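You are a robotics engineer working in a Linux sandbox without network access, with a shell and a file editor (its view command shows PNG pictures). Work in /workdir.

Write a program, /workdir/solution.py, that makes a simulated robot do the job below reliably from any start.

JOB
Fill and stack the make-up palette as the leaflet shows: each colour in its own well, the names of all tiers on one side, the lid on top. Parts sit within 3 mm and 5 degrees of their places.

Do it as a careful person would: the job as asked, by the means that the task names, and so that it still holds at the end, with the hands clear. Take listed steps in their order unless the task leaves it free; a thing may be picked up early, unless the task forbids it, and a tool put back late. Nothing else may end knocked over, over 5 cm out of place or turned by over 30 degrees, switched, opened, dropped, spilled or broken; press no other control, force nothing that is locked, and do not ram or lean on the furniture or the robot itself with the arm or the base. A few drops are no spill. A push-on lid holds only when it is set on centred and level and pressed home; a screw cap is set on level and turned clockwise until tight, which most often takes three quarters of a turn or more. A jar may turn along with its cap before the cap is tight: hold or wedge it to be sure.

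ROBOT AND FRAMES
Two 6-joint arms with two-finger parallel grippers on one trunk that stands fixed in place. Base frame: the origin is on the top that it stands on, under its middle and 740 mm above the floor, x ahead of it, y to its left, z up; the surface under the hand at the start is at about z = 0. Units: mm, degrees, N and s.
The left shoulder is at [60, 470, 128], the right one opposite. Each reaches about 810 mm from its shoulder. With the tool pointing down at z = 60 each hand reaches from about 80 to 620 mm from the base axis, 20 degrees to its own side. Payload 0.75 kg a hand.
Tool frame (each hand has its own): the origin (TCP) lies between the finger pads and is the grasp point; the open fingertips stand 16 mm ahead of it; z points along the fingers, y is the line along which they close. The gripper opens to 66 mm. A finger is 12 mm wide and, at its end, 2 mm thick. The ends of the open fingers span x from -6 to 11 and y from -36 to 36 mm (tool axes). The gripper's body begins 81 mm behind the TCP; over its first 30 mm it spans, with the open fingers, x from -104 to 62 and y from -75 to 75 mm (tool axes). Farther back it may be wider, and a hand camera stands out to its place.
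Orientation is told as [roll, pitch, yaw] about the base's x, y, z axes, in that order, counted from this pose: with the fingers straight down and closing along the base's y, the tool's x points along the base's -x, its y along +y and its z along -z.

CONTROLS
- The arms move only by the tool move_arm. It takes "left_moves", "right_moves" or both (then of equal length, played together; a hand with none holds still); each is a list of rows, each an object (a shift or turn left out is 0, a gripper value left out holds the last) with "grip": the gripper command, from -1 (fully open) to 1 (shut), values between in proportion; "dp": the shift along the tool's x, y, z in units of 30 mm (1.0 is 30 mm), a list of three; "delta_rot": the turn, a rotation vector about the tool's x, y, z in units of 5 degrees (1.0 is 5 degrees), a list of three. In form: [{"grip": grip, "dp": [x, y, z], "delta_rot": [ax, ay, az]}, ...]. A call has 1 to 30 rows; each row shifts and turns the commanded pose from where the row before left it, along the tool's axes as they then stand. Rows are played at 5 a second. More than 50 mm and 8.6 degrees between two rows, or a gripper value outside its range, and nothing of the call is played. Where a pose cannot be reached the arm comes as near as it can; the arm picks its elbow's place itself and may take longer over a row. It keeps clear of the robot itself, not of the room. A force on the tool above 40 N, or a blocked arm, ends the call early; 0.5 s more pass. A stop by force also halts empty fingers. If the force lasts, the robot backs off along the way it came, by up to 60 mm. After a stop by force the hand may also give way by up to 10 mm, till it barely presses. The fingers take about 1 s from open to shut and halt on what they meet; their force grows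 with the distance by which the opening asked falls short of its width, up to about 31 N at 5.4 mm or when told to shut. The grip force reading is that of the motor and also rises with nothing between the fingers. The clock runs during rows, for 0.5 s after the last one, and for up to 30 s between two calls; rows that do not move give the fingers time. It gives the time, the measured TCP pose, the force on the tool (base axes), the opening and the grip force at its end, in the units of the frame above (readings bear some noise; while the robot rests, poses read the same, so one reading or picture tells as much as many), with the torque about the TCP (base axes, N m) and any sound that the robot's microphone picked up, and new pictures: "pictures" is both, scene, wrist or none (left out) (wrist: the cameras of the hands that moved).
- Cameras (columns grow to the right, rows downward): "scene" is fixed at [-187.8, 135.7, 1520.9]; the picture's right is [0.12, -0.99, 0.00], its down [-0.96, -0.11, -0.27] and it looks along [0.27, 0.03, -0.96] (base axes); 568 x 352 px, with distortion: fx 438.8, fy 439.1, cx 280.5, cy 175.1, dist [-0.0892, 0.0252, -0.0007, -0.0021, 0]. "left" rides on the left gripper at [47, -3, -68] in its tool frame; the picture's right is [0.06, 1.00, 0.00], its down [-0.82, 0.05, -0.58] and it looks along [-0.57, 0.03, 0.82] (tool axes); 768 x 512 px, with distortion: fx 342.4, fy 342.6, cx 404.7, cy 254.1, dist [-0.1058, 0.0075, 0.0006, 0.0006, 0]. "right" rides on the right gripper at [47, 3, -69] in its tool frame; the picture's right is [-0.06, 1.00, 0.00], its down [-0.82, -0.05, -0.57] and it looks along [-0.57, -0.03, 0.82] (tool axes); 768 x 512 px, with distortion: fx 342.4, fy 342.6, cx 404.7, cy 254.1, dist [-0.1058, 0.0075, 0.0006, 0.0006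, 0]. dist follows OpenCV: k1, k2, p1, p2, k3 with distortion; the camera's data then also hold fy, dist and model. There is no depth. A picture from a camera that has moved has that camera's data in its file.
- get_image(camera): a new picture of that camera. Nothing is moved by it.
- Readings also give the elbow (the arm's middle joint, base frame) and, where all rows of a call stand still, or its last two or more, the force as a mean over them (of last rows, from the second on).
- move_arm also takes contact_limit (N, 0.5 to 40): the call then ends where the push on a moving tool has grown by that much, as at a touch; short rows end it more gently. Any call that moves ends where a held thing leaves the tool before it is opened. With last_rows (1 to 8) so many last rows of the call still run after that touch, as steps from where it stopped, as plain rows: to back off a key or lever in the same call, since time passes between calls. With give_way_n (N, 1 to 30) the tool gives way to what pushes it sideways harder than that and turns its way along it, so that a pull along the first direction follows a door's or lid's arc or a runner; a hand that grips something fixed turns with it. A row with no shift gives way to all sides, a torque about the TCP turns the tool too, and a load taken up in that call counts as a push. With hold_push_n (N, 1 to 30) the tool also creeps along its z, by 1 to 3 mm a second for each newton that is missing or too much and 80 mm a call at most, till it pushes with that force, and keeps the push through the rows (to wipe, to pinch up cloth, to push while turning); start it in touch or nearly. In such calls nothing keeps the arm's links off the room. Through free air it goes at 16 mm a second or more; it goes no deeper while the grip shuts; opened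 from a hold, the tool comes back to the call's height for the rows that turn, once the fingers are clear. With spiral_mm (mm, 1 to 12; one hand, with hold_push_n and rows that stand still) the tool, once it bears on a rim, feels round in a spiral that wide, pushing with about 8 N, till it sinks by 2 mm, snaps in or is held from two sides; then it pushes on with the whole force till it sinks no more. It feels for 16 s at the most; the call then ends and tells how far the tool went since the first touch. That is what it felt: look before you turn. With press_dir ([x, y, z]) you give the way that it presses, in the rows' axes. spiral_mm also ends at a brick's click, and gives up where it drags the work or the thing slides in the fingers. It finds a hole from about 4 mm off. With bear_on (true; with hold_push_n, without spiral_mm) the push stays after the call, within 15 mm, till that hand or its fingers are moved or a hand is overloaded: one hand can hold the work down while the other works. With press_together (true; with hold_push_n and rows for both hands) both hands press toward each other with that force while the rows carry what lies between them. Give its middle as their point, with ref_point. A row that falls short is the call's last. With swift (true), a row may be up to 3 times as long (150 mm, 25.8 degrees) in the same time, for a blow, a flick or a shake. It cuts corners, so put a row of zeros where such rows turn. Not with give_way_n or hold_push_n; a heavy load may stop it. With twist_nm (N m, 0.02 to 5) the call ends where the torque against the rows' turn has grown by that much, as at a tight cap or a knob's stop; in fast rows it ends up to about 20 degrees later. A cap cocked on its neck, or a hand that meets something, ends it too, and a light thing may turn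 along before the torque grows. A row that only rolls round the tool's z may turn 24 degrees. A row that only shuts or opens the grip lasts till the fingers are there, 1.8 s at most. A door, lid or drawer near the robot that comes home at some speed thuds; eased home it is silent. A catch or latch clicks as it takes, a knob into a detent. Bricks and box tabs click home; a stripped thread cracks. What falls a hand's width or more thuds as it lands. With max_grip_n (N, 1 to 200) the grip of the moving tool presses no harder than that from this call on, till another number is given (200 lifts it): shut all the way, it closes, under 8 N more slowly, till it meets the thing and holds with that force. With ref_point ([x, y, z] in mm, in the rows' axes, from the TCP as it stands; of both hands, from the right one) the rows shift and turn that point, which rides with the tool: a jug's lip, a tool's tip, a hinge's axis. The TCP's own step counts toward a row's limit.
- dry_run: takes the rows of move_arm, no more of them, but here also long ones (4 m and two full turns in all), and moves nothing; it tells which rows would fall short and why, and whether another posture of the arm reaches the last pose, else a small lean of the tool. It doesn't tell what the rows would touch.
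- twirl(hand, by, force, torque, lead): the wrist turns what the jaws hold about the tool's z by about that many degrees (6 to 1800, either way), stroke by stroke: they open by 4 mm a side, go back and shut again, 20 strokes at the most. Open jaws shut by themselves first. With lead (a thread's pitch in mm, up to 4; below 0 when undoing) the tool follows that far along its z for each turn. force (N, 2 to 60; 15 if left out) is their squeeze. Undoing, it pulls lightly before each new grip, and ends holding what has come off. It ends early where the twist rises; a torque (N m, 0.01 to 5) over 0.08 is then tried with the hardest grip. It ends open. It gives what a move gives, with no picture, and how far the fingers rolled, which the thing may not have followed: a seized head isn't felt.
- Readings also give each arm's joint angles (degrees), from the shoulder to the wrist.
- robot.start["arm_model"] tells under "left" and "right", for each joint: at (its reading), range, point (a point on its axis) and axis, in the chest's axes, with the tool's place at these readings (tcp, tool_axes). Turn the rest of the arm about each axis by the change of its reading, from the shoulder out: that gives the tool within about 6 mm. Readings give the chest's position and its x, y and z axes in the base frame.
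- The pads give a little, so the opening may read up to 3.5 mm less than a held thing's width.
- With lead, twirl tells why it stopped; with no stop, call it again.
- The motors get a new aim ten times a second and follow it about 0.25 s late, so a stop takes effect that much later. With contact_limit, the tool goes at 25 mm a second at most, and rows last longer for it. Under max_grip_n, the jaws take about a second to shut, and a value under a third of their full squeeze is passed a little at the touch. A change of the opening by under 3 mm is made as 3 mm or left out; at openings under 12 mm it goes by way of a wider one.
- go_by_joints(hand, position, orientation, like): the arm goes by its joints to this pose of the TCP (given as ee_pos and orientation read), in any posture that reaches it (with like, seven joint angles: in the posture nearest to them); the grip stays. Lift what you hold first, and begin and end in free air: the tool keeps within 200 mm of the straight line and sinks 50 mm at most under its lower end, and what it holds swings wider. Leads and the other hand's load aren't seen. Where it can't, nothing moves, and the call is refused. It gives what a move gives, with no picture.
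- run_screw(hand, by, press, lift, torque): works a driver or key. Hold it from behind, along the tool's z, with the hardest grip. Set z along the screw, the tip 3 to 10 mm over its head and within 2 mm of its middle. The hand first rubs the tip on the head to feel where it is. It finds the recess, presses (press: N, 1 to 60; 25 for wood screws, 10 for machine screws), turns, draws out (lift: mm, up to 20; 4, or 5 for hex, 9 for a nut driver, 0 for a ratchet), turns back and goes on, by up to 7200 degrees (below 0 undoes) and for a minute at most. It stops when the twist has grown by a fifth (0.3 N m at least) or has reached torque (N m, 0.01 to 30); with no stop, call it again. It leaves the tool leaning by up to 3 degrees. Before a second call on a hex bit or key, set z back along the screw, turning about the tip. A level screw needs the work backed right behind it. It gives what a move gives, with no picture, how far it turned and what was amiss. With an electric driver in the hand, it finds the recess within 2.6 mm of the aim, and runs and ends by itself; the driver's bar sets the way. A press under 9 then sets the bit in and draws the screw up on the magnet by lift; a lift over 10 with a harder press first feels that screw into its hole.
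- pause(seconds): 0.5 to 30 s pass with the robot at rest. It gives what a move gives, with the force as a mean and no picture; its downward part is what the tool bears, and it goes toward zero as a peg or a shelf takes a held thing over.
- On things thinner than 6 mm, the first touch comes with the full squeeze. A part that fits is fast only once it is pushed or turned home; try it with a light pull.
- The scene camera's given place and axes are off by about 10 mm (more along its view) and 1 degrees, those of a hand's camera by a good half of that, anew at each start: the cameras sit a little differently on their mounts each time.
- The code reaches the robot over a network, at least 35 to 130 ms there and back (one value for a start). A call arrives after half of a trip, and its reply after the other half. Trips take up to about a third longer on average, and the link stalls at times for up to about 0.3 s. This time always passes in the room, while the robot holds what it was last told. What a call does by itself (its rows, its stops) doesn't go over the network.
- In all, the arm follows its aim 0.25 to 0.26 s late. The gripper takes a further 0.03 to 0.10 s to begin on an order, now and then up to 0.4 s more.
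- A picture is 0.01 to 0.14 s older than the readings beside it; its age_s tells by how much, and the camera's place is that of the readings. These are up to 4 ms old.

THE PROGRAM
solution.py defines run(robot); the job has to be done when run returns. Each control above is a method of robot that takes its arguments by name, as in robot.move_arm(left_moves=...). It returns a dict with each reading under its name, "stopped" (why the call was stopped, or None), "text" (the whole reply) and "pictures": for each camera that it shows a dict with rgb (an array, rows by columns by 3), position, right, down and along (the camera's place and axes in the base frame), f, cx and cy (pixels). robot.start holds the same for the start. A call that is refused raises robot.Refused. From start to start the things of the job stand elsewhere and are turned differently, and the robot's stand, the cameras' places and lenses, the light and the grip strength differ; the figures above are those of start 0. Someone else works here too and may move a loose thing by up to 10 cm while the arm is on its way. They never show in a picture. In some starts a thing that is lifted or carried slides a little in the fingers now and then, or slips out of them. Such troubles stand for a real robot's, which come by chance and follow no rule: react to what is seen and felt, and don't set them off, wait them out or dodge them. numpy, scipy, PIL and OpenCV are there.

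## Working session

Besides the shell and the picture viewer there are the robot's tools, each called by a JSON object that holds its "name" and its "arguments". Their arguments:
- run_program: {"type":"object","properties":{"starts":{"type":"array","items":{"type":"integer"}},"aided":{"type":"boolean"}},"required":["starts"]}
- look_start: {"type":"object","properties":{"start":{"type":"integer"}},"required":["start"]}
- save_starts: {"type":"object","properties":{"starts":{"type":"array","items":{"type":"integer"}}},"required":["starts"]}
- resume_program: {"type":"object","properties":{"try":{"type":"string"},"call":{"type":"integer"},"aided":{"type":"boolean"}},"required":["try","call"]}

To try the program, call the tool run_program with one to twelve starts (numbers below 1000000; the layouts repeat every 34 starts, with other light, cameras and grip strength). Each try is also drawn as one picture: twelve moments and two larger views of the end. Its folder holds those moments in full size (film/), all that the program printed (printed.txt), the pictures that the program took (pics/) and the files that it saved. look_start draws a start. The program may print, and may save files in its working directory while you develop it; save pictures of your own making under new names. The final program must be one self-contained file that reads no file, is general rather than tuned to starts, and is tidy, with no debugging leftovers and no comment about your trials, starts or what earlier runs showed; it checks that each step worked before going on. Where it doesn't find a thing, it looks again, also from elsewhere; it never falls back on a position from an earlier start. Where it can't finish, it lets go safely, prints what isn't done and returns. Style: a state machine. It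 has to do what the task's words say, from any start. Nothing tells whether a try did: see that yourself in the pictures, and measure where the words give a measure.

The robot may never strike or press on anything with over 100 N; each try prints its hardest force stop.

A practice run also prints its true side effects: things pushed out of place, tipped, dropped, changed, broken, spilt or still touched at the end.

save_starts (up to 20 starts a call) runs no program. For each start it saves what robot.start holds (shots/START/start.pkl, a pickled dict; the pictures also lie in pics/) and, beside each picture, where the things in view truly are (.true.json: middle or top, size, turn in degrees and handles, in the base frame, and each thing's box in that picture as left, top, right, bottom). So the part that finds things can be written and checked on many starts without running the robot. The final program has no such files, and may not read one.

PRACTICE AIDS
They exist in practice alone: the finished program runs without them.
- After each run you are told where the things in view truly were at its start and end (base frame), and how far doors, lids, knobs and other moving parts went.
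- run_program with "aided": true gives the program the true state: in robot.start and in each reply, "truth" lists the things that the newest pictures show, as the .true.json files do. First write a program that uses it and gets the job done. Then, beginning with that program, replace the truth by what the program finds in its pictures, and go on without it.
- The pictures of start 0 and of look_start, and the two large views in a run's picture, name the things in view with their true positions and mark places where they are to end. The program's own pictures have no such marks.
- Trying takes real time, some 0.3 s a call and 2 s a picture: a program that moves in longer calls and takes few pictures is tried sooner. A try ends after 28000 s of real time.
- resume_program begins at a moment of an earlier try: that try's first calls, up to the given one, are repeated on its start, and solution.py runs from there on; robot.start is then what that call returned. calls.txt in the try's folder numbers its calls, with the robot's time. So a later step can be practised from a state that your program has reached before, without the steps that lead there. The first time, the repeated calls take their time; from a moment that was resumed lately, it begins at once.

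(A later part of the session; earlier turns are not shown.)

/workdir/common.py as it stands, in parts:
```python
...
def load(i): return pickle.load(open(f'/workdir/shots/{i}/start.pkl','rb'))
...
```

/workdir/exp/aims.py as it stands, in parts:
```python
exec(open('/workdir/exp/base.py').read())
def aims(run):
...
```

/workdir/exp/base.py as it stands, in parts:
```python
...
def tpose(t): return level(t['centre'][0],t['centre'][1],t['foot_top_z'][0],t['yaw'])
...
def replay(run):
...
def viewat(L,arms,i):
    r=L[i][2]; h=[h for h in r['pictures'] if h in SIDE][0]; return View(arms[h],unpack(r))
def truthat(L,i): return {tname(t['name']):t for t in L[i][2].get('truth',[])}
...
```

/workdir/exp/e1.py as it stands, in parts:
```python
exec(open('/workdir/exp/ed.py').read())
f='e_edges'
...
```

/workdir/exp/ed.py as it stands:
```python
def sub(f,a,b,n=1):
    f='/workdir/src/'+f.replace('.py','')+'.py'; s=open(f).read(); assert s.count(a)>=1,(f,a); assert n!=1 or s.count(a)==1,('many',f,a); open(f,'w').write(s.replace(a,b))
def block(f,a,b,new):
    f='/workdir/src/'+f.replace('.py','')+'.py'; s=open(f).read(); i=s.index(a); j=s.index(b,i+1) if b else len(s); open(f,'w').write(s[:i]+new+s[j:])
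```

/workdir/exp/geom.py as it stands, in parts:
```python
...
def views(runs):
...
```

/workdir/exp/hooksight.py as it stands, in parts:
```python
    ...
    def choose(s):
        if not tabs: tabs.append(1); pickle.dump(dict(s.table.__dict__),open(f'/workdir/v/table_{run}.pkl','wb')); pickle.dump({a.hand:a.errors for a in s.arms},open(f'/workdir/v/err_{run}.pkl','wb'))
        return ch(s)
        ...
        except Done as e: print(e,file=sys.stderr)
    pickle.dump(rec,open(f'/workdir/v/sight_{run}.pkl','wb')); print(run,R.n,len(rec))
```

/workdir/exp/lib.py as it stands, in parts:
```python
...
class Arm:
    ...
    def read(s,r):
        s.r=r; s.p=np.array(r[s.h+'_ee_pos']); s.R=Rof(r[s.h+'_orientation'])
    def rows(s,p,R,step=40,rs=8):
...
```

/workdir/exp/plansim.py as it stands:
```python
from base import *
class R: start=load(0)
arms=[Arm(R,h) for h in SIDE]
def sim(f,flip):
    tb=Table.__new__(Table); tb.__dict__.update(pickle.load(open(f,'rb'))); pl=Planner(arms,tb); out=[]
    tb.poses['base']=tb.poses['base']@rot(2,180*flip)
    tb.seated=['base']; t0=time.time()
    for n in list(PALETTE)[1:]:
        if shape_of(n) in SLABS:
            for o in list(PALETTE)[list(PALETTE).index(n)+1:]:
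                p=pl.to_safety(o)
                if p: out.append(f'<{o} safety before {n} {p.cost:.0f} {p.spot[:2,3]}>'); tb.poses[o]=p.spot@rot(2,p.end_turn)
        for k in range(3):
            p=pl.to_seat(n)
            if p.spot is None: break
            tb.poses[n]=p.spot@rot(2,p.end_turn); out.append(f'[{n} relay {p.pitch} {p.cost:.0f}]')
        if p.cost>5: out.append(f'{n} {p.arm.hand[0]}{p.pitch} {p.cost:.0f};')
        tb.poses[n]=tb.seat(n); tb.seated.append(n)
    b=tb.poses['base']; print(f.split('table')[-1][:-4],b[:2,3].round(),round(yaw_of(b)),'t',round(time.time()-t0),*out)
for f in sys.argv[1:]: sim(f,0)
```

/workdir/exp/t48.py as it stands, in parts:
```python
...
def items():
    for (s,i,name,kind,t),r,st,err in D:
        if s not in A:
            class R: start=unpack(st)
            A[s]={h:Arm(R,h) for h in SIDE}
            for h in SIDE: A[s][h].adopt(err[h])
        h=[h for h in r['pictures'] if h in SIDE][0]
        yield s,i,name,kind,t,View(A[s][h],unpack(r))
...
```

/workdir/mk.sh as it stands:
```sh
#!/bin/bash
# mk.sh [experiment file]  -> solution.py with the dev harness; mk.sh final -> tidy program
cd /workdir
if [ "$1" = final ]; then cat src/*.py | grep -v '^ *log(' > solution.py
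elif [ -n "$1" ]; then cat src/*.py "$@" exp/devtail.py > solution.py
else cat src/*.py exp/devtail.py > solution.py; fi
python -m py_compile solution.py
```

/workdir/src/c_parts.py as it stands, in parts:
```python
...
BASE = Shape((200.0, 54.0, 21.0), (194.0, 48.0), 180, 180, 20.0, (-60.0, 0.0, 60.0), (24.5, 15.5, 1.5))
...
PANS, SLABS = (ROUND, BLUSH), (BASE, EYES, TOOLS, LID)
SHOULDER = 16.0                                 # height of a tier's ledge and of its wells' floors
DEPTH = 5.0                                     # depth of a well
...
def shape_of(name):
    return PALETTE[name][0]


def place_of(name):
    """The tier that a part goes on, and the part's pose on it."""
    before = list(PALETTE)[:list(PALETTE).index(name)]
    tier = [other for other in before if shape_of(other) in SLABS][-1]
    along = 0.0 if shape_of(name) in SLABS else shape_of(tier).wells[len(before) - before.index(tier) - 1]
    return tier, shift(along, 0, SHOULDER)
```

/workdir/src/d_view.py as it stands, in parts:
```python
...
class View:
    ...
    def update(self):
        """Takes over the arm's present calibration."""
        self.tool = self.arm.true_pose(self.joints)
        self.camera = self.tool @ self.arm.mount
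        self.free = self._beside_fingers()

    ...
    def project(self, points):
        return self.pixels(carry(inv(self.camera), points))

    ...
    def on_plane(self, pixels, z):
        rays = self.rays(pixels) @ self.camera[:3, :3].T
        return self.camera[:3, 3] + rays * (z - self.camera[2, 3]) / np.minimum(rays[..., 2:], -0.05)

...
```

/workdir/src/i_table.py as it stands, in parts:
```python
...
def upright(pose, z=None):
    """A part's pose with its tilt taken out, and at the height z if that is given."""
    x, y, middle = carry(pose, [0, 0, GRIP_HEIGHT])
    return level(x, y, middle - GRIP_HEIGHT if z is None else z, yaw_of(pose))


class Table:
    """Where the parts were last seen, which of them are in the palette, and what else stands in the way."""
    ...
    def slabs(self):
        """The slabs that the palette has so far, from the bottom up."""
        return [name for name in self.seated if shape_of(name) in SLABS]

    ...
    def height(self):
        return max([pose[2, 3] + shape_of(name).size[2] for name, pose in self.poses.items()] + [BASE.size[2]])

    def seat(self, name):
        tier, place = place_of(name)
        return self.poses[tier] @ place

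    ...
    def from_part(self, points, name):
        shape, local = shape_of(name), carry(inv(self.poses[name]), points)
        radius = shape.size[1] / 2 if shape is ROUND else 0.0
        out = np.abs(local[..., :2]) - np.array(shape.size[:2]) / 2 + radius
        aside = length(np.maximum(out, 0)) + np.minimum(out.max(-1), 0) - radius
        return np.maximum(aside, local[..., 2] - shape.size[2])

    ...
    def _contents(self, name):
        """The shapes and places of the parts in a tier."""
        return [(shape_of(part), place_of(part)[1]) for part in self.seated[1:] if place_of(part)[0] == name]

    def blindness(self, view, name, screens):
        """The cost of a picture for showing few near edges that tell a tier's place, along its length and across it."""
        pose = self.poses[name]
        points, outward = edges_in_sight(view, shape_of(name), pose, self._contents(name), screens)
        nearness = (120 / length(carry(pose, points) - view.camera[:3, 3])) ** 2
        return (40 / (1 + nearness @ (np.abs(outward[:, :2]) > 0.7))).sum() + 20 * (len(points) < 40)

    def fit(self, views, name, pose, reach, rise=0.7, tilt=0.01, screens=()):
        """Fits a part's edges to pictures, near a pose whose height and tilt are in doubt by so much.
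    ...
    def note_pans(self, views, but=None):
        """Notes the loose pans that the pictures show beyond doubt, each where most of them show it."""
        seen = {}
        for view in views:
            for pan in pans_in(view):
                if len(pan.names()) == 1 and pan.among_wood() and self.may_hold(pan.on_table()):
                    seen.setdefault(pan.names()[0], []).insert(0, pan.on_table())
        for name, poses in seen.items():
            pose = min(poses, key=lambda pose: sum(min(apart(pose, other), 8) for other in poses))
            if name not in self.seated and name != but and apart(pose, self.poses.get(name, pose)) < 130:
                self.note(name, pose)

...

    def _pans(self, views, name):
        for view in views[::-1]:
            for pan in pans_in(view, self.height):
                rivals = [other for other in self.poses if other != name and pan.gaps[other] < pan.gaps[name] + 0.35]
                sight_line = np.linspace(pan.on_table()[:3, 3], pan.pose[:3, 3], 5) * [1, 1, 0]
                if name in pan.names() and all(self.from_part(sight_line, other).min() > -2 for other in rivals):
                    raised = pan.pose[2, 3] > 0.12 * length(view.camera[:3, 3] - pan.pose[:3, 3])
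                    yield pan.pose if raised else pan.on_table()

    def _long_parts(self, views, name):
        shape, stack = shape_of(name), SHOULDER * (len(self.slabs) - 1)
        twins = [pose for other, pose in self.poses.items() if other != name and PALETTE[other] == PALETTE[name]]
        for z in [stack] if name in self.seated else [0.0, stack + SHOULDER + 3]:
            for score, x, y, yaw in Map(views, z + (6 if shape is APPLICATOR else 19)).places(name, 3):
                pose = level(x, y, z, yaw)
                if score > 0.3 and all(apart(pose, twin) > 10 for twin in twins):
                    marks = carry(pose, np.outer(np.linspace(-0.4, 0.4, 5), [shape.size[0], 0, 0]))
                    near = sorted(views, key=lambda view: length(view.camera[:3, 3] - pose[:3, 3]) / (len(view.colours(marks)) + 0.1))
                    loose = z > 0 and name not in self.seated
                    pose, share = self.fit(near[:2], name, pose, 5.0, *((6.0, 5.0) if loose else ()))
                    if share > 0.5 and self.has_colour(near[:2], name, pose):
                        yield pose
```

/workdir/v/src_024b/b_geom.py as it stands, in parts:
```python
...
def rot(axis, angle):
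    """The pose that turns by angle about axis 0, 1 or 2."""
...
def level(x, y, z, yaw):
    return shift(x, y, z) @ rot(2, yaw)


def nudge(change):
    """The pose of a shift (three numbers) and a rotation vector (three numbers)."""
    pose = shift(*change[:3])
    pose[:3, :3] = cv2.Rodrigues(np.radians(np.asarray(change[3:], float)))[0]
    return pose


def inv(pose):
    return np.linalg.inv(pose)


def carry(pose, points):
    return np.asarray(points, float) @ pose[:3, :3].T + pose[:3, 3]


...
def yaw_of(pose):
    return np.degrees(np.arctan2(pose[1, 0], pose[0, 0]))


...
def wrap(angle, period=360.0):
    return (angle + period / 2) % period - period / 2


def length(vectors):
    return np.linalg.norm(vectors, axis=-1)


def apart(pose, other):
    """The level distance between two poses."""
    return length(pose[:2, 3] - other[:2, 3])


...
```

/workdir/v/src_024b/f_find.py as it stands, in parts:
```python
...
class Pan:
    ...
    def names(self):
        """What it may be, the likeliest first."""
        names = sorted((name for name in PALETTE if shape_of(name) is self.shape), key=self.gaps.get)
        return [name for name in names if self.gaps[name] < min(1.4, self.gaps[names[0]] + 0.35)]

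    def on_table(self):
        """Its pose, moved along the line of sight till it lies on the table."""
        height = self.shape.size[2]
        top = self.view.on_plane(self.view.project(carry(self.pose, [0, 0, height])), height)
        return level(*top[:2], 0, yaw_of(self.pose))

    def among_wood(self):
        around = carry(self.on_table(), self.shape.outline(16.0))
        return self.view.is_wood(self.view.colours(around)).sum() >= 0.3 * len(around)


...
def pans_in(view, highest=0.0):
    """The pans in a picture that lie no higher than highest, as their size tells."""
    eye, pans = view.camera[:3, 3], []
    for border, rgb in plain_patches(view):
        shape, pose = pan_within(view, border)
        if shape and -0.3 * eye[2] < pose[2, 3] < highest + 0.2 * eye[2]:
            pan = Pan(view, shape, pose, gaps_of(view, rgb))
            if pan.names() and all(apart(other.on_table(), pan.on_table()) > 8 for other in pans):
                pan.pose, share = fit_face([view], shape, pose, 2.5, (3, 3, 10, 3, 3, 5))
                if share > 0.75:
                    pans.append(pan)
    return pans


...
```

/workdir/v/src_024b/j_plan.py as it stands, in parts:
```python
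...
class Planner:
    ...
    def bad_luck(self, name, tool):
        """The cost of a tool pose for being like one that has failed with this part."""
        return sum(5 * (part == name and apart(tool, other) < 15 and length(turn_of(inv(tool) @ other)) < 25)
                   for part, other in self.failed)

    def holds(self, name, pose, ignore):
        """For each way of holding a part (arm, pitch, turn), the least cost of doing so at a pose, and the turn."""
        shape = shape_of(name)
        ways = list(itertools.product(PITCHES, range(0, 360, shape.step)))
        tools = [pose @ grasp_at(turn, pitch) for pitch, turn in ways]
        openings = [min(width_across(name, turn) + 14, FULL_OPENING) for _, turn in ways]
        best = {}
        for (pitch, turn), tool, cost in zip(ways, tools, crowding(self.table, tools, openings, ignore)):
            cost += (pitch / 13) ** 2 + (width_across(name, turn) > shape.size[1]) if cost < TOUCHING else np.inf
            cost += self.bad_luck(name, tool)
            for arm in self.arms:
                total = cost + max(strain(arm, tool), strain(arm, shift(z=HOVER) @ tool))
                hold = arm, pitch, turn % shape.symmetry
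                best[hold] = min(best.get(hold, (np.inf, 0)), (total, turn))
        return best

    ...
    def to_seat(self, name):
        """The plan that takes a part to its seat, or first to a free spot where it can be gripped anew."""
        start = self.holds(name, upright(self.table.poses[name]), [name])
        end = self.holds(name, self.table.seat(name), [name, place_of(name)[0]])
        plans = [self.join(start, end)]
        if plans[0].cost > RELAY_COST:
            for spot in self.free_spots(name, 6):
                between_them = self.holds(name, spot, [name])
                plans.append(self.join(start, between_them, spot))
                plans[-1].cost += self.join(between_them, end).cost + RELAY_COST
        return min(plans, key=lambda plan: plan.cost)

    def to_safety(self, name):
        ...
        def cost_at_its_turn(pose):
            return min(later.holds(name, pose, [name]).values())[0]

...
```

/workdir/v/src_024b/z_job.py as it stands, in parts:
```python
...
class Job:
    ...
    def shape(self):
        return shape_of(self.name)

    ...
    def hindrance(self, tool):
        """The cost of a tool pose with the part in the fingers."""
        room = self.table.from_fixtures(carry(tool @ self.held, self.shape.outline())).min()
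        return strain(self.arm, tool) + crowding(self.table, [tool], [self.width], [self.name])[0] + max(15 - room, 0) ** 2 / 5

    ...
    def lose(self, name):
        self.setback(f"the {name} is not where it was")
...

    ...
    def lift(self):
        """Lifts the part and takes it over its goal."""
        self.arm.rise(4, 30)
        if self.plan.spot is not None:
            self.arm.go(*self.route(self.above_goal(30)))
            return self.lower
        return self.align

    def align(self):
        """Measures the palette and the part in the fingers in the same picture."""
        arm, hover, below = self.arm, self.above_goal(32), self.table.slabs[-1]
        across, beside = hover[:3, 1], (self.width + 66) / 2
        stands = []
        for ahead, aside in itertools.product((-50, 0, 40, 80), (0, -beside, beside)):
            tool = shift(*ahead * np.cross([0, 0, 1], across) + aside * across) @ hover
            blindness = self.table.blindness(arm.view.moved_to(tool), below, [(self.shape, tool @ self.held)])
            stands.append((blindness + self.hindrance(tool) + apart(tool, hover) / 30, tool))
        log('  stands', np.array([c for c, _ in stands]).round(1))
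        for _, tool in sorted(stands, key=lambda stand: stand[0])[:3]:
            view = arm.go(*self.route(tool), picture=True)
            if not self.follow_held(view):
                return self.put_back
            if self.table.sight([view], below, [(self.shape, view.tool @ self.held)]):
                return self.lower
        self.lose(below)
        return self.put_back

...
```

```bash
cd /workdir; cat > exp/t2.py <<'E'
exec(open('/workdir/exp/base.py').read())
rng=np.random.default_rng(0); rows=[]
for run in sys.argv[1:]:
    L,arms=replay(run); T=Table.__new__(Table); T.__dict__.update(pickle.load(open(f'/workdir/v/table_{run}.pkl','rb')))
    for n,name,before,after,ok,seated,screens in pickle.load(open(f'/workdir/v/sight_{run}.pkl','rb')):
        if n>300 and run.endswith('23'): break
        v=viewat(L,arms,n); T.seated=seated; T.poses[name]=before; sc=[(shape_of(a),p) for a,p in screens]
        z=SHOULDER*T.slabs.index(name); P=upright(before,z); C=T._contents(name)
        out=[]
        for k in range(2):
            st=P@nudge(np.r_[rng.uniform(-3,3,2),0,0,0,rng.uniform(-1,1)]) if k else P
            out.append(T.fit([v],name,st,5.0,screens=sc))
        t=truthat(L,n).get(name); tp=tpose(t) if t else after
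        if abs(wrap(yaw_of(tp)-yaw_of(P)))>90: tp=tp@rot(2,180)
        held=[x for x in sc if x[0] in SLABS]
        d=(inv(after)@out[0][0]); e=(inv(out[0][0])@out[1][0])
        rows.append((len(C),len(held),ok,*d[:3,3],yaw_of(d),out[0][1],length(e[:2,3]),*(inv(tp)@after)[:2,3],*(inv(tp)@out[0][0])[:2,3]))
        if held or not ok or length(d[:2,3])>0.7 or length(e[:2,3])>0.7 or out[0][1]<0.6: print(run[4:],n,name,len(C),'slab' if held else '',ok,'new-old',d[:3,3].round(1),round(yaw_of(d),1),'q',round(out[0][1],2),'rep',length(e[:2,3]).round(1),'old-true',(inv(tp)@after)[:2,3].round(1),'new-true',(inv(tp)@out[0][0])[:2,3].round(1),'blind',round(T.blindness(v,name,sc),1))
R=np.array(rows,float); print('diff',np.percentile(length(R[:,3:5]),[50,90,100]),'q',np.percentile(R[:,7],[0,10,50]))
E
(timeout 560 python3 exp/t2.py 024_start23 024_start21 024_start17 > v/o1.txt & timeout 560 python3 exp/t2.py 024_start22 024_start25 024_start24 > v/o2.txt; wait); cat v/o1.txt v/o2.txt
```

```text
start23 94 base 3 slab True new-old [ 0.1  0.4 -0.2] -0.1 q 0.72 rep 0.1 old-true [-0.4 -5. ] new-true [-0.3 -4.6] blind 3.9
start23 182 pink tier 5 slab True new-old [-0.1  0.1  0.2] -0.2 q 0.78 rep 0.0 old-true [ 0.2 -4. ] new-true [ 0.1 -3.8] blind 3.6
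start23 272 teal tier 5 slab False new-old [-0.4 -0.8  0.4] 0.8 q 0.78 rep 0.1 old-true [ 0.2 -4.3] new-true [-0.2 -5.1] blind 4.3
start23 273 teal tier 5 slab False new-old [ 0.3 -0.1  0.5] -0.2 q 0.77 rep 0.2 old-true [ 0.2 -4.3] new-true [ 0.5 -4.4] blind 3.9
start23 274 teal tier 5 slab False new-old [-0.4 -0.5  0.2] -0.3 q 0.83 rep 0.0 old-true [ 0.2 -4.3] new-true [-0.1 -4.8] blind 5.2
start23 292 teal tier 5 slab False new-old [-0.3  0.2  0.1] 0.4 q 0.76 rep 0.1 old-true [ 0.1 -4.9] new-true [-0.2 -4.7] blind 4.3
start23 293 teal tier 5 slab False new-old [0.5 0.6 0.3] -0.4 q 0.73 rep 0.0 old-true [ 0.1 -4.9] new-true [ 0.6 -4.3] blind 4.0
start23 294 teal tier 5 slab False new-old [-0.4 -0.1  0.1] -0.6 q 0.84 rep 0.0 old-true [ 0.1 -4.9] new-true [-0.3 -5. ] blind 5.3
start21 90 base 3 slab True new-old [ 0.  -0.3 -0.1] -0.2 q 0.82 rep 0.1 old-true [-0.2  1. ] new-true [-0.2  0.7] blind 3.4
start21 173 pink tier 5 slab True new-old [ 0.1 -0.3 -0.1] -0.1 q 0.78 rep 0.0 old-true [-0.3  0.5] new-true [-0.2  0.2] blind 3.9
start21 275 teal tier 5 slab True new-old [-0.1  0.2 -0.3] 0.0 q 0.74 rep 0.1 old-true [0.1 1.1] new-true [-0.1  1.3] blind 3.6
start21 316 white tier 2 slab True new-old [-0.1 -0.4 -0.2] -0.3 q 0.73 rep 0.0 old-true [-0.2  0.6] new-true [-0.3  0.2] blind 2.9
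start17 110 base 3 slab True new-old [-0.1 -0.2 -0.2] -0.4 q 0.79 rep 0.1 old-true [-1.2  0. ] new-true [-1.3 -0.2] blind 3.2
diff [0.04 0.4  0.91] q [0.61 0.66 0.71]
start22 92 base 3 slab True new-old [ 0.1 -0.5 -0.3] -0.1 q 0.73 rep 0.1 old-true [ 2.  -1.4] new-true [ 2.1 -1.9] blind 4.3
start22 198 pink tier 5 slab True new-old [ 0.  -0.  -0.1] 0.0 q 0.81 rep 0.0 old-true [ 1.5 -1.2] new-true [ 1.5 -1.2] blind 3.7
start22 298 teal tier 5 slab True new-old [-0.  -0.  -0.2] 0.0 q 0.77 rep 0.0 old-true [ 1.2 -2.4] new-true [ 1.1 -2.4] blind 3.8
start22 380 white tier 2 slab True new-old [ 0.   0.1 -0.1] -0.1 q 0.74 rep 0.0 old-true [ 0. -0.] new-true [0.  0.1] blind 3.3
start25 39 base 0  True new-old [ 0.  0. -0.] -0.0 q 0.58 rep 0.1 old-true [3.1 2. ] new-true [3.1 2. ] blind 3.8
start25 90 base 3 slab True new-old [ 0.  -0.4 -0. ] -0.2 q 0.75 rep 0.0 old-true [3.6 1.1] new-true [3.6 0.7] blind 4.0
start25 179 pink tier 5 slab True new-old [ 0.1  0.1 -0.2] 0.1 q 0.77 rep 0.1 old-true [3.  0.6] new-true [3.1 0.7] blind 3.6
start25 266 teal tier 5 slab True new-old [ 1.7 -0.7  0. ] -0.1 q 0.68 rep 0.0 old-true [1.3 1.1] new-true [2.9 0.4] blind 3.2
start25 305 white tier 2 slab True new-old [-0.   0.3 -0.4] -0.1 q 0.7 rep 0.1 old-true [2.5 0.7] new-true [2.5 0.9] blind 3.0
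start24 39 base 0  True new-old [0. 0. 0.] 0.0 q 0.58 rep 0.2 old-true [5.9 2.2] new-true [5.9 2.2] blind 4.1
start24 107 base 3 slab True new-old [-0.4  0.  -0.1] -0.1 q 0.73 rep 0.3 old-true [-6.1 -2. ] new-true [-6.5 -1.9] blind 3.2
diff [0.03 0.23 1.81] q [0.58 0.68 0.72]
```

```bash
cd /workdir; cat > exp/e2.py <<'E'
exec(open('/workdir/exp/ed.py').read())
block('f_find','    def on_table(self):','    def among_wood','''    def at(self, z):
        """Its pose, moved along the line of sight till its underside is at this height."""
        height = self.shape.size[2]
        top = self.view.on_plane(self.view.project(carry(self.pose, [0, 0, height])), z + height)
        return level(*top[:2], z, yaw_of(self.pose))

''')
sub('f_find','self.on_table()','self.at(0)')
sub('f_find','apart(other.on_table(), pan.on_table())','apart(other.at(0), pan.at(0))')
f='i_table'
block(f,'    def _pans','    def _long_parts','''    def _pans(self, views, name):
        covered = [other for other in self.seated if other != self.slabs[-1] and (other == "base" or place_of(other)[0] != self.slabs[-1] )]
        others = [other for other in self.poses if other != name and other not in covered]
        for view in views[::-1]:
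            for pan in pans_in(view, self.height):
                if name in pan.names():
                    rests = [pan.at(z) for z in {0.0, *map(self.top_of, others)}]
                    rests = [pose for pose in rests if self.ground(pose[:3, 3], others) == pose[2, 3]]
                    pose = min(rests, key=lambda pose: apart(pose, pan.pose), default=pan.pose)
                    rivals = [other for other in others if pan.gaps[other] < pan.gaps[name] + 0.35]
                    sight_line = np.linspace(pose[:3, 3], pan.pose[:3, 3], 5) * [1, 1, 0]
                    if all(self.from_part(sight_line, other).min() > -2 for other in rivals):
                        yield pose

''')
sub(f,'pan.on_table()','pan.at(0)',0)
sub(f,'''        return max([pose[2, 3] + shape_of(name).size[2] for name, pose in self.poses.items()] + [BASE.size[2]])
''','''        return max(map(self.top_of, self.poses), default=BASE.size[2])

    def top_of(self, name):
        return self.poses[name][2, 3] + shape_of(name).size[2]

    def ground(self, point, names):
        """The height of the highest of these parts at a point's place, or of the table."""
        return max((self.top_of(name) for name in names if self.from_part(point * [1, 1, 0], name) < 0), default=0.0)
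''')
E
python3 exp/e2.py; grep -n "on_table" src/*.py; grep -n "^def apart" -A3 src/b_geom.py; grep -n "slip\|left the\|STOPPED" runs/02[34]*/out.txt | cut -c1-220
```

```text
src/g_calib.py:75:    sightings = [(k, pan.names()[0], carry(pan.on_table(), [0, 0, ROUND.size[2]]))
58:def apart(pose, other):
59-    """The level distance between two poses."""
60-    return length(pose[:2, 3] - other[:2, 3])
61-
runs/024_start17/out.txt:165:  STOPPED 140 stopped in row 30 (left hand): the held thing left the tool; the commanded pose is now the measured one
runs/024_start17/out.txt:166:yellow pan: a move ended early (stopped in row 30 (left hand): the held thing left the tool; the commanded pose is now the measured one)
runs/024_start24/out.txt:152:  STOPPED 139 stopped in row 4 (right hand): the held thing left the tool; the commanded pose is now the measured one
runs/024_start24/out.txt:153:yellow pan: a move ended early (stopped in row 4 (right hand): the held thing left the tool; the commanded pose is now the measured one)
```

```bash
cd /workdir; cat > exp/e2.py <<'E'
exec(open('/workdir/exp/ed.py').read())
sub('g_calib','pan.on_table()','pan.at(0)')
f='i_table'
block(f,'        covered = [other','        for view in views[::-1]','''        covered = self.seated[:self.seated.index(self.slabs[-1])]
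        others = [other for other in self.poses if other != name and other not in covered]
''')
sub(f,"else [0.0, stack + SHOULDER + 3]:","else [0.0, stack + SHOULDER + 3, 6.0]:")
f='j_plan'
sub(f,"def holds(self, name, pose, ignore):","def holds(self, name, pose):")
sub(f,'''        best = {}
        for (pitch''','''        ignore = [other for other in self.table.poses if other == name or self.table.top_of(other) < pose[2, 3] + DEPTH + 1]
        best = {}
        for (pitch''')
sub(f,"self.holds(name, upright(self.table.poses[name]), [name])","self.holds(name, upright(self.table.poses[name]))")
sub(f,"self.holds(name, self.table.seat(name), [name, place_of(name)[0]])","self.holds(name, self.table.seat(name))")
sub(f,"holds(name, spot, [name])","holds(name, spot)",0)
sub(f,"holds(name, pose, [name])","holds(name, pose)",0)
f='z_job'
sub(f,"""            stands.append((blindness + self.hindrance(tool) + apart(tool, hover) / 30, tool))
""","""            stands.append((blindness + self.hindrance(tool) + self.planner.bad_luck(self.name, tool) + apart(tool, hover) / 30, tool))
""")
sub(f,"(0, -beside, beside)):","(0, -beside, beside, -beside - 20, beside + 20)):")
sub(f,"""                return self.lower
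        self.lose(below)""","""                return self.lower
            self.planner.failed.append((self.name, tool))
        self.lose(below)""")
E
python3 exp/e2.py; sed -n 160,180p runs/024_start17/out.txt | cut -c1-150; sed -n 150,165p runs/024_start24/out.txt | cut -c1-150; cat runs/024_start17/calls.txt | sed -n 138,143p | cut -c1-150
```

```text
  gripped 25.8 [0.02 0.06 0.48] [-0.06  0.13  0.23] q 0.69 tips 4.0
INSPECT yellow pan [call 138]
LIFT yellow pan [call 138]
ALIGN yellow pan [call 139]
  stands [2.3 3.3 3.3 0.7 3.1 3.2 2.  4.1 4.4 4.1 7.8 9.6]
  STOPPED 140 stopped in row 30 (left hand): the held thing left the tool; the commanded pose is now the measured one
yellow pan: a move ended early (stopped in row 30 (left hand): the held thing left the tool; the commanded pose is now the measured one)
RECOVER yellow pan [call 140]
  opening 0.0
yellow pan: the yellow pan is not where it was
CHOOSE yellow pan [call 142]
SEARCH yellow pan [call 142]
  found yellow pan [334.35 111.95   0.  ] 147.0
CHOOSE yellow pan [call 143]
PREPARE yellow pan [call 144]
  plan left turn 0 30 pitch 0 cost inf spot False
yellow pan: it cannot be gripped where it is thought to be
CHOOSE yellow pan [call 144]
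SEARCH yellow pan [call 144]
  found yellow pan [331.24 108.51   0.  ] 93.8
CHOOSE yellow pan [call 145]
  sight pink tier [209.62  75.38  15.38] 179.9 moved [-0.48  0.32  0.47] tilt 0.0 q 0.63 True
LOWER yellow pan [call 137]
  STOPPED 139 stopped in row 4 (right hand): the held thing left the tool; the commanded pose is now the measured one
yellow pan: a move ended early (stopped in row 4 (right hand): the held thing left the tool; the commanded pose is now the measured one)
RECOVER yellow pan [call 139]
  opening 0.0
yellow pan: the yellow pan is not where it was
CHOOSE yellow pan [call 141]
SEARCH yellow pan [call 141]
  found yellow pan [269.59  75.78   0.  ] 92.5
CHOOSE yellow pan [call 143]
PREPARE yellow pan [call 144]
  plan left turn 0 0 pitch 0 cost inf spot False
yellow pan: it cannot be gripped where it is thought to be
CHOOSE yellow pan [call 144]
SEARCH yellow pan [call 144]
138 438.4 s move_arm
139 440.6 s move_arm
140 447.7 s move_arm
141 448.9 s move_arm
142 451.1 s move_arm
143 457.7 s move_arm
```

```bash
cd /workdir; ./mk.sh; cp -r src v/src_025; free -g | head -2; df -h /workdir | tail -1; du -sh runs; cd exp; timeout 300 python3 plansim.py ../v/table_024_start23.pkl | tail -25 | cut -c1-150
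```

```text
               total        used        free      shared  buff/cache   available
Mem:               3           0           3           0           0           3
/dev/vda        252G  8.4G   73G  11% /
4.6G	runs
_024_start23 [337.  49.] 103 t 3 [second applicator relay 10 7]
```

{"name": "run_program", "arguments": {"starts": [17,24,23,3,8,13], "aided": true}}

```text
start 17: the program ran to its end; ended at 1123 s after 402 calls; force stops 0; side effects: none; picture: runs/025_start17/film.png
truly, at the start (base frame, mm): palette base middle [276.0, 88.0, 11.0], turned -172.0 degrees; pink blush pan middle [513.0, 385.0, 5.0], turned 81.0 degrees; beige blush pan middle [450.0, 209.0, 5.0], turned -134.0 degrees; orange blush pan middle [508.0, 285.0, 5.0], turned 110.0 degrees; pink palette tier middle [264.0, 394.0, 11.0], turned -101.0 degrees; cream eyeshadow pan middle [85.0, 349.0, 6.0], turned -61.0 degrees; yellow eyeshadow pan middle [82.0, 12.0, 6.0], turned 74.0 degrees; orange eyeshadow pan middle [512.0, 174.0, 6.0], turned -39.0 degrees; red eyeshadow pan middle [564.0, -192.0, 6.0], turned -57.0 degrees; brown eyeshadow pan middle [285.0, 215.0, 6.0], turned 14.0 degrees; teal palette tier middle [401.0, 439.0, 11.0], turned -83.0 degrees; silver eyeshadow pan middle [454.0, 58.0, 6.0], turned -26.0 degrees; green eyeshadow pan middle [372.0, 300.0, 6.0], turned -150.0 degrees; blue eyeshadow pan middle [180.0, 267.0, 6.0], turned 63.0 degrees; purple eyeshadow pan middle [357.0, 225.0, 6.0], turned 68.0 degrees; black eyeshadow pan middle [223.0, 188.0, 6.0], turned 58.0 degrees
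truly, at the end (base frame, mm): palette base middle [276.0, 89.0, 11.0], turned -172.0 degrees; pink palette tier middle [276.0, 88.0, 27.0], turned -172.0 degrees; teal palette tier middle [276.0, 88.0, 43.0], turned -172.0 degrees; white palette tier middle [276.0, 89.0, 59.0], turned -172.0 degrees; palette lid middle [276.0, 88.0, 72.0], turned 8.0 degrees; face tissues box middle [700.0, -430.0, 60.0], turned -81.0 degrees
calls 402 real 875
F [0.4, -1.7, 4.3]
RELEASE lid [call 397]
CHECK lid [call 399]
  check [-0.66 -0.51  0.27] tilt 0.4 high 1.0 q 0.86 TRUE?
CHOOSE lid [call 400]
FINISH lid [call 400]
The palette is filled and closed.

start 24: the program ran to its end; ended at 1015 s after 366 calls; force stops 0; side effects: none; picture: runs/025_start24/film.png
truly, at the start (base frame, mm): palette base middle [203.0, 74.0, 11.0], turned 179.0 degrees; pink blush pan middle [497.0, -79.0, 5.0], turned -75.0 degrees; beige blush pan middle [577.0, 273.0, 5.0], turned -81.0 degrees; orange blush pan middle [490.0, 55.0, 5.0], turned -51.0 degrees; pink palette tier middle [104.0, 223.0, 11.0], turned 52.0 degrees; cream eyeshadow pan middle [291.0, -149.0, 6.0], turned 97.0 degrees; yellow eyeshadow pan middle [435.0, -239.0, 6.0], turned 58.0 degrees; orange eyeshadow pan middle [501.0, 146.0, 6.0], turned -4.0 degrees; red eyeshadow pan middle [426.0, -91.0, 6.0], turned 81.0 degrees; brown eyeshadow pan middle [314.0, -65.0, 6.0], turned -1.0 degrees; teal palette tier middle [401.0, 238.0, 11.0], turned -75.0 degrees; silver eyeshadow pan middle [612.0, -285.0, 6.0], turned 117.0 degrees; green eyeshadow pan middle [527.0, 220.0, 6.0], turned -5.0 degrees; blue eyeshadow pan middle [392.0, 37.0, 6.0], turned 71.0 degrees; purple eyeshadow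 pan middle [525.0, 342.0, 6.0], turned 2.0 degrees; black eyeshadow pan middle [196.0, -134.0, 6.0], turned -112.0 degrees
truly, at the end (base frame, mm): palette base middle [203.0, 74.0, 11.0], turned 179.0 degrees; pink palette tier middle [204.0, 74.0, 27.0], turned 179.0 degrees; teal palette tier middle [204.0, 73.0, 43.0], turned 179.0 degrees; green eyeshadow pan middle [241.0, 73.0, 54.0], turned -64.0 degrees; blue eyeshadow pan middle [204.0, 73.0, 54.0], turned 79.0 degrees; purple eyeshadow pan middle [168.0, 74.0, 54.0], turned -26.0 degrees; black eyeshadow pan middle [131.0, 74.0, 54.0], turned -170.0 degrees; white palette tier middle [204.0, 73.0, 59.0], turned 179.0 degrees; palette lid middle [203.0, 73.0, 72.0], turned 179.0 degrees; pen pot middle [700.0, 530.0, 50.0], turned -99.0 degrees
calls 366 real 828
 F [2.1, 9.8, 1.8]
RELEASE lid [call 361]
CHECK lid [call 363]
  check [-0.31 -0.85 -0.06] tilt 0.2 high 0.1 q 0.85 TRUE?
CHOOSE lid [call 364]
FINISH lid [call 364]
The palette is filled and closed.

start 23: the program ran to its end; ended at 888 s after 323 calls; force stops 0; side effects: none; picture: runs/025_start23/film.png
truly, at the start (base frame, mm): palette base middle [332.0, 48.0, 11.0], turned 102.0 degrees; pink blush pan middle [224.0, -27.0, 5.0], turned -105.0 degrees; beige blush pan middle [515.0, 317.0, 5.0], turned 14.0 degrees; orange blush pan middle [432.0, 443.0, 5.0], turned -12.0 degrees; pink palette tier middle [138.0, 286.0, 11.0], turned 173.0 degrees; cream eyeshadow pan middle [222.0, 39.0, 6.0], turned -85.0 degrees; yellow eyeshadow pan middle [527.0, 83.0, 6.0], turned -105.0 degrees; orange eyeshadow pan middle [497.0, 393.0, 6.0], turned 97.0 degrees; red eyeshadow pan middle [207.0, 125.0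, 6.0], turned 57.0 degrees; brown eyeshadow pan middle [116.0, 69.0, 6.0], turned 167.0 degrees; teal palette tier middle [355.0, 353.0, 11.0], turned -86.0 degrees; silver eyeshadow pan middle [63.0, -94.0, 6.0], turned -33.0 degrees; green eyeshadow pan middle [256.0, 423.0, 6.0], turned 123.0 degrees; blue eyeshadow pan middle [430.0, 325.0, 6.0], turned -101.0 degrees; purple eyeshadow pan middle [435.0, 281.0, 6.0], turned -90.0 degrees; black eyeshadow pan middle [464.0, 232.0, 6.0], turned -132.0 degrees
truly, at the end (base frame, mm): palette base middle [332.0, 48.0, 11.0], turned 102.0 degrees; pink palette tier middle [332.0, 47.0, 27.0], turned 102.0 degrees; teal palette tier middle [331.0, 47.0, 43.0], turned 102.0 degrees; white palette tier middle [331.0, 47.0, 59.0], turned 103.0 degrees; eyeshadow applicator middle [341.0, 1.0, 69.0], turned 103.0 degrees; eyeshadow applicator middle [321.0, 93.0, 69.0], turned -77.0 degrees; palette lid middle [332.0, 46.0, 72.0], turned 103.0 degrees; face tissues box middle [700.0, -530.0, 60.0], turned -81.0 degrees
calls 323 real 710
 F [1.0, 1.9, 1.8]
RELEASE lid [call 319]
CHECK lid [call 321]
  check [-0.04 -0.97  0.43] tilt 0.4 high 1.2 q 0.87 TRUE?
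CHOOSE lid [call 322]
FINISH lid [call 322]
The palette is filled and closed.

start 3: the program ran to its end; ended at 1032 s after 372 calls; force stops 0; side effects: none; picture: runs/025_start3/film.png
truly, at the start (base frame, mm): palette base middle [221.0, 118.0, 11.0], turned -5.0 degrees; pink blush pan middle [350.0, 35.0, 5.0], turned 27.0 degrees; beige blush pan middle [425.0, 81.0, 5.0], turned -172.0 degrees; orange blush pan middle [501.0, 333.0, 5.0], turned -143.0 degrees; pink palette tier middle [258.0, 502.0, 11.0], turned -75.0 degrees; yellow eyeshadow pan middle [648.0, -108.0, 6.0], turned -7.0 degrees; orange eyeshadow pan middle [265.0, 217.0, 6.0], turned 107.0 degrees; red eyeshadow pan middle [403.0, -202.0, 6.0], turned 69.0 degrees; brown eyeshadow pan middle [237.0, 355.0, 6.0], turned -171.0 degrees; teal palette tier middle [355.0, 410.0, 11.0], turned -90.0 degrees; silver eyeshadow pan middle [554.0, -157.0, 6.0], turned -122.0 degrees; green eyeshadow pan middle [137.0, 223.0, 6.0], turned 128.0 degrees; blue eyeshadow pan middle [567.0, -102.0, 6.0], turned -54.0 degrees; purple eyeshadow pan middle [454.0, 184.0, 6.0], turned 168.0 degrees; black eyeshadow pan middle [504.0, 116.0, 6.0], turned -41.0 degrees; white palette tier middle [175.0, -177.0, 11.0], turned 145.0 degrees
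truly, at the end (base frame, mm): palette base middle [221.0, 118.0, 11.0], turned -5.0 degrees; pink palette tier middle [221.0, 118.0, 27.0], turned -5.0 degrees; teal palette tier middle [222.0, 119.0, 43.0], turned -5.0 degrees; white palette tier middle [222.0, 119.0, 59.0], turned -5.0 degrees; palette lid middle [222.0, 119.0, 72.0], turned 175.0 degrees; face tissues box middle [700.0, -430.0, 60.0], turned -81.0 degrees
calls 372 real 795
 [0.6, -0.9, 11.6]
RELEASE lid [call 368]
CHECK lid [call 370]
  check [ 1.18 -0.33  0.3 ] tilt 0.5 high 1.2 q 0.86 TRUE?
CHOOSE lid [call 371]
FINISH lid [call 371]
The palette is filled and closed.

start 8: the program ran to its end; ended at 899 s after 327 calls; force stops 0; side effects: none; picture: runs/025_start8/film.png
truly, at the start (base frame, mm): palette base middle [283.0, 30.0, 11.0], turned 85.0 degrees; pink blush pan middle [465.0, 53.0, 5.0], turned 49.0 degrees; beige blush pan middle [475.0, 301.0, 5.0], turned -91.0 degrees; orange blush pan middle [371.0, 150.0, 5.0], turned -12.0 degrees; pink palette tier middle [125.0, 288.0, 11.0], turned 26.0 degrees; cream eyeshadow pan middle [116.0, 23.0, 6.0], turned -86.0 degrees; yellow eyeshadow pan middle [554.0, -232.0, 6.0], turned -156.0 degrees; orange eyeshadow pan middle [424.0, 349.0, 6.0], turned 128.0 degrees; red eyeshadow pan middle [82.0, 118.0, 6.0], turned -56.0 degrees; brown eyeshadow pan middle [425.0, -301.0, 6.0], turned 52.0 degrees; teal palette tier middle [281.0, 299.0, 11.0], turned -92.0 degrees; silver eyeshadow pan middle [363.0, -438.0, 6.0], turned 145.0 degrees; green eyeshadow pan middle [373.0, 14.0, 6.0], turned -162.0 degrees; blue eyeshadow pan middle [255.0, -377.0, 6.0], turned 62.0 degrees; purple eyeshadow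 pan middle [196.0, 73.0, 6.0], turned 32.0 degrees; black eyeshadow pan middle [196.0, -66.0, 6.0], turned -179.0 degrees
truly, at the end (base frame, mm): palette base middle [283.0, 30.0, 11.0], turned 85.0 degrees; pink palette tier middle [283.0, 30.0, 27.0], turned 85.0 degrees; teal palette tier middle [284.0, 30.0, 43.0], turned 85.0 degrees; blue eyeshadow pan middle [284.0, 30.0, 54.0], turned 81.0 degrees; purple eyeshadow pan middle [287.0, 66.0, 54.0], turned 53.0 degrees; black eyeshadow pan middle [290.0, 102.0, 54.0], turned 122.0 degrees; white palette tier middle [284.0, 30.0, 59.0], turned 85.0 degrees; palette lid middle [285.0, 30.0, 72.0], turned -95.0 degrees; face tissues box middle [650.0, -580.0, 60.0], turned -81.0 degrees; pen pot middle [650.0, 580.0, 50.0], turned -99.0 degrees
calls 327 real 717
4 F [-1.3, -1.0, 6.1]
RELEASE lid [call 323]
CHECK lid [call 325]
  check [0.11 0.81 0.25] tilt 0.4 high 1.0 q 0.86 TRUE?
CHOOSE lid [call 326]
FINISH lid [call 326]
The palette is filled and closed.

start 13: the program ran to its end; ended at 1022 s after 394 calls; force stops 0; side effects: none; picture: runs/025_start13/film.png
truly, at the start (base frame, mm): palette base middle [149.0, 226.0, 11.0], turned -66.0 degrees; pink blush pan middle [440.0, 247.0, 5.0], turned 1.0 degrees; beige blush pan middle [359.0, 100.0, 5.0], turned -142.0 degrees; orange blush pan middle [534.0, 434.0, 5.0], turned 29.0 degrees; pink palette tier middle [271.0, 370.0, 11.0], turned -93.0 degrees; cream eyeshadow pan middle [186.0, 364.0, 6.0], turned -43.0 degrees; yellow eyeshadow pan middle [124.0, -70.0, 6.0], turned -14.0 degrees; orange eyeshadow pan middle [391.0, 459.0, 6.0], turned 70.0 degrees; red eyeshadow pan middle [392.0, 10.0, 6.0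], turned 143.0 degrees; brown eyeshadow pan middle [248.0, 228.0, 6.0], turned -100.0 degrees; teal palette tier middle [450.0, 542.0, 11.0], turned 3.0 degrees; silver eyeshadow pan middle [425.0, -54.0, 6.0], turned 129.0 degrees; green eyeshadow pan middle [298.0, 161.0, 6.0], turned 84.0 degrees; blue eyeshadow pan middle [352.0, 295.0, 6.0], turned 87.0 degrees; purple eyeshadow pan middle [383.0, 379.0, 6.0], turned -155.0 degrees; black eyeshadow pan middle [278.0, 91.0, 6.0], turned 155.0 degrees
truly, at the end (base frame, mm): palette base middle [149.0, 226.0, 11.0], turned -66.0 degrees; pink palette tier middle [150.0, 226.0, 27.0], turned -66.0 degrees; teal palette tier middle [150.0, 226.0, 43.0], turned -66.0 degrees; white palette tier middle [151.0, 226.0, 59.0], turned -66.0 degrees; palette lid middle [151.0, 225.0, 72.0], turned 114.0 degrees; face tissues box middle [700.0, -430.0, 60.0], turned -81.0 degrees
calls 394 real 818
 F [0.0, 0.3, 4.3]
RELEASE lid [call 390]
CHECK lid [call 392]
  check [ 0.38 -1.    0.25] tilt 0.4 high 1.0 q 0.87 TRUE?
CHOOSE lid [call 393]
FINISH lid [call 393]
The palette is filled and closed.
```

```bash
cd /workdir; cat exp/sumry.py; python3 exp/sumry.py 025 | cut -c1-200 | head -80
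```

```text
import sys,glob,re,numpy as np
np.set_printoptions(precision=2,suppress=True,linewidth=200)
vec=lambda s:np.array(s.split(),float)
G=[];H=[];A=[];D=[];C=[];N=[]
for d in sorted(sum((glob.glob(f'/workdir/runs/{p}*') for p in sys.argv[1:]),[])):
    T=open(d+'/out.txt').read().splitlines(); st='';ev=[];n=0
    for l in T:
        m=re.match(r'([A-Z_]+) (.*) \[call (\d+)\]',l)
        if m:
            st=m; 
            if m[1]=='LOWER': n=0
            continue
        if l.startswith('  at grasp'): A.append(vec(re.search(r'\[(.*?)\]',l)[1]))
        elif l.startswith('  at '): n+=1
        elif l.startswith('  gripped'): G.append(vec(re.search(r'\[(.*?)\]',l)[1]))
        elif l.startswith('  down'): D.append(vec(re.search(r'\[(.*?)\]',l)[1])); N.append(n)
        elif l.startswith('  held'):
            s=float(re.search(r'slid (\S+)',l)[1]); H.append(s)
            if s>2: ev.append(f'   ~{st[2]}@{st[3]} '+l.strip()[:90])
        elif l.startswith('  STOPPED') and 'LOWER' in st[1]: ev.append(f'   ~{st[2]}@{st[3]} '+l.strip()[:70])
        elif l.startswith('  check'):
            m=re.search(r'TRUE \[(.*?)\] yaw (\S+) tilt (\S+)',l)
            if m and (abs(vec(m[1])).max()>1.9 or float(m[3])>0): ev.append(f'   !{st[2]}@{st[3]} '+l.strip()[:110])
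        elif not l.startswith(' '): ev.append(f'   {st[1]}@{st[3]} '+l[:110])
    print(d.split('/')[-1],'calls',st[3],'relays',sum('spot [' in l for l in T)); print('\n'.join(ev))
for n,x in (('at grasp',A),('gripped',G),('down',D)):
    x=np.array(x); print(n,len(x),'xy',np.percentile(np.hypot(x[:,0],x[:,1]),[50,90,100]),'z',np.percentile(x[:,2],[0,10,50,90,100]))
print('stages',np.bincount(N),'slid',np.percentile(H,[50,90,97]))
025_start13 calls 393 relays 3
   GRASP@43 pink blush: the pink blush is not where it was
   INSPECT@151 red pan: the fingers are not at the right height
   !brown pan@177 check [-0.05 -0.12  1.19] tilt 8.8 high 3.2 q 1.0 TRUE [ 0.4  0.2 -1. ] yaw -119 tilt 9
   CHECK@177 brown pan: it does not sit in its place
   INSPECT@212 silver pan: the fingers are not at the right height
   FINISH@393 The palette is filled and closed.
025_start17 calls 400 relays 2
   GRASP@59 beige blush: the beige blush is not where it was
   ALIGN@86 orange blush: a move ended early (stopped in row 13 (left hand): the held thing left the tool; the commanded p
   RECOVER@88 orange blush: the orange blush is not where it was
   ALIGN@114 pink tier: a move ended early (stopped in row 5 (left hand): the held thing left the tool; the commanded pose 
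   RECOVER@115 pink tier: the pink tier is not where it was
   ~pink tier@124 held [ 0.09  0.01 -4.85] [-0.02 -0.14 -0.16] slid 5.1 q 0.7 opening 53.6
   ~red pan@187 held [ 0.15 -0.1  -2.59] [-0.09 -0.28 -0.  ] slid 2.7 q 0.72 opening 25.8
   ~teal tier@219 held [ 0.08  0.   -5.23] [-0.03 -0.1  -0.05] slid 5.4 q 0.7 opening 53.6
   ~blue pan@261 held [-0.24  0.05 -2.29] [0.02 0.42 0.  ] slid 2.4 q 0.72 opening 25.8
   ~black pan@292 held [ 0.01 -0.02 -3.37] [0.01 0.03 0.  ] slid 3.4 q 0.72 opening 25.8
   LIFT@310 white tier: a move ended early (stopped in row 13 (right hand): the held thing left the tool; the commanded po
   RECOVER@312 white tier: the white tier is not where it was
   ~white tier@321 held [ 0.2   0.04 -3.53] [ 0.    0.37 -0.07] slid 4.2 q 0.67 opening 53.6
   INSPECT@336 first applicator: the fingers are not at the right height
   FINISH@400 The palette is filled and closed.
025_start23 calls 322 relays 0
   FINISH@322 The palette is filled and closed.
025_start24 calls 364 relays 0
   INSPECT@67 beige blush: the fingers are not at the right height
   ~beige blush@73 held [ 0.   -0.02 -3.08] [ 0.04 -0.5  -0.06] slid 3.3 q 0.78 opening 29.5
   ~orange blush@89 held [-0.18 -0.02 -2.37] [-0.03  0.07 -0.02] slid 2.4 q 0.75 opening 29.5
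   ALIGN@207 teal tier: a move ended early (stopped in row 11 (left hand): the held thing left the tool; the commanded pose
   RECOVER@208 teal tier: the teal tier is not where it was
   INSPECT@231 silver pan: the fingers are not at the right height
   ~black pan@298 held [ 0.11  0.02 -2.21] [0.05 0.18 0.  ] slid 2.3 q 0.78 opening 26.0
   FINISH@364 The palette is filled and closed.
025_start3 calls 371 relays 3
   APPROACH@109 yellow pan: the yellow pan is not where it was
   FINISH@371 The palette is filled and closed.
025_start8 calls 326 relays 0
   INSPECT@46 pink blush: the fingers are not at the right height
   FINISH@326 The palette is filled and closed.
at grasp 132 xy [0.63 1.27 2.2 ] z [-1.9  -0.84  0.17  1.08  1.69]
gripped 132 xy [0.51 1.33 1.95] z [-5.   -1.02  0.09  1.22  4.25]
down 148 xy [0.47 0.98 1.67] z [-1.19 -0.16  0.74  2.15  4.42]
stages [  0 103  28  13   4] slid [3.   5.13 5.32]
```

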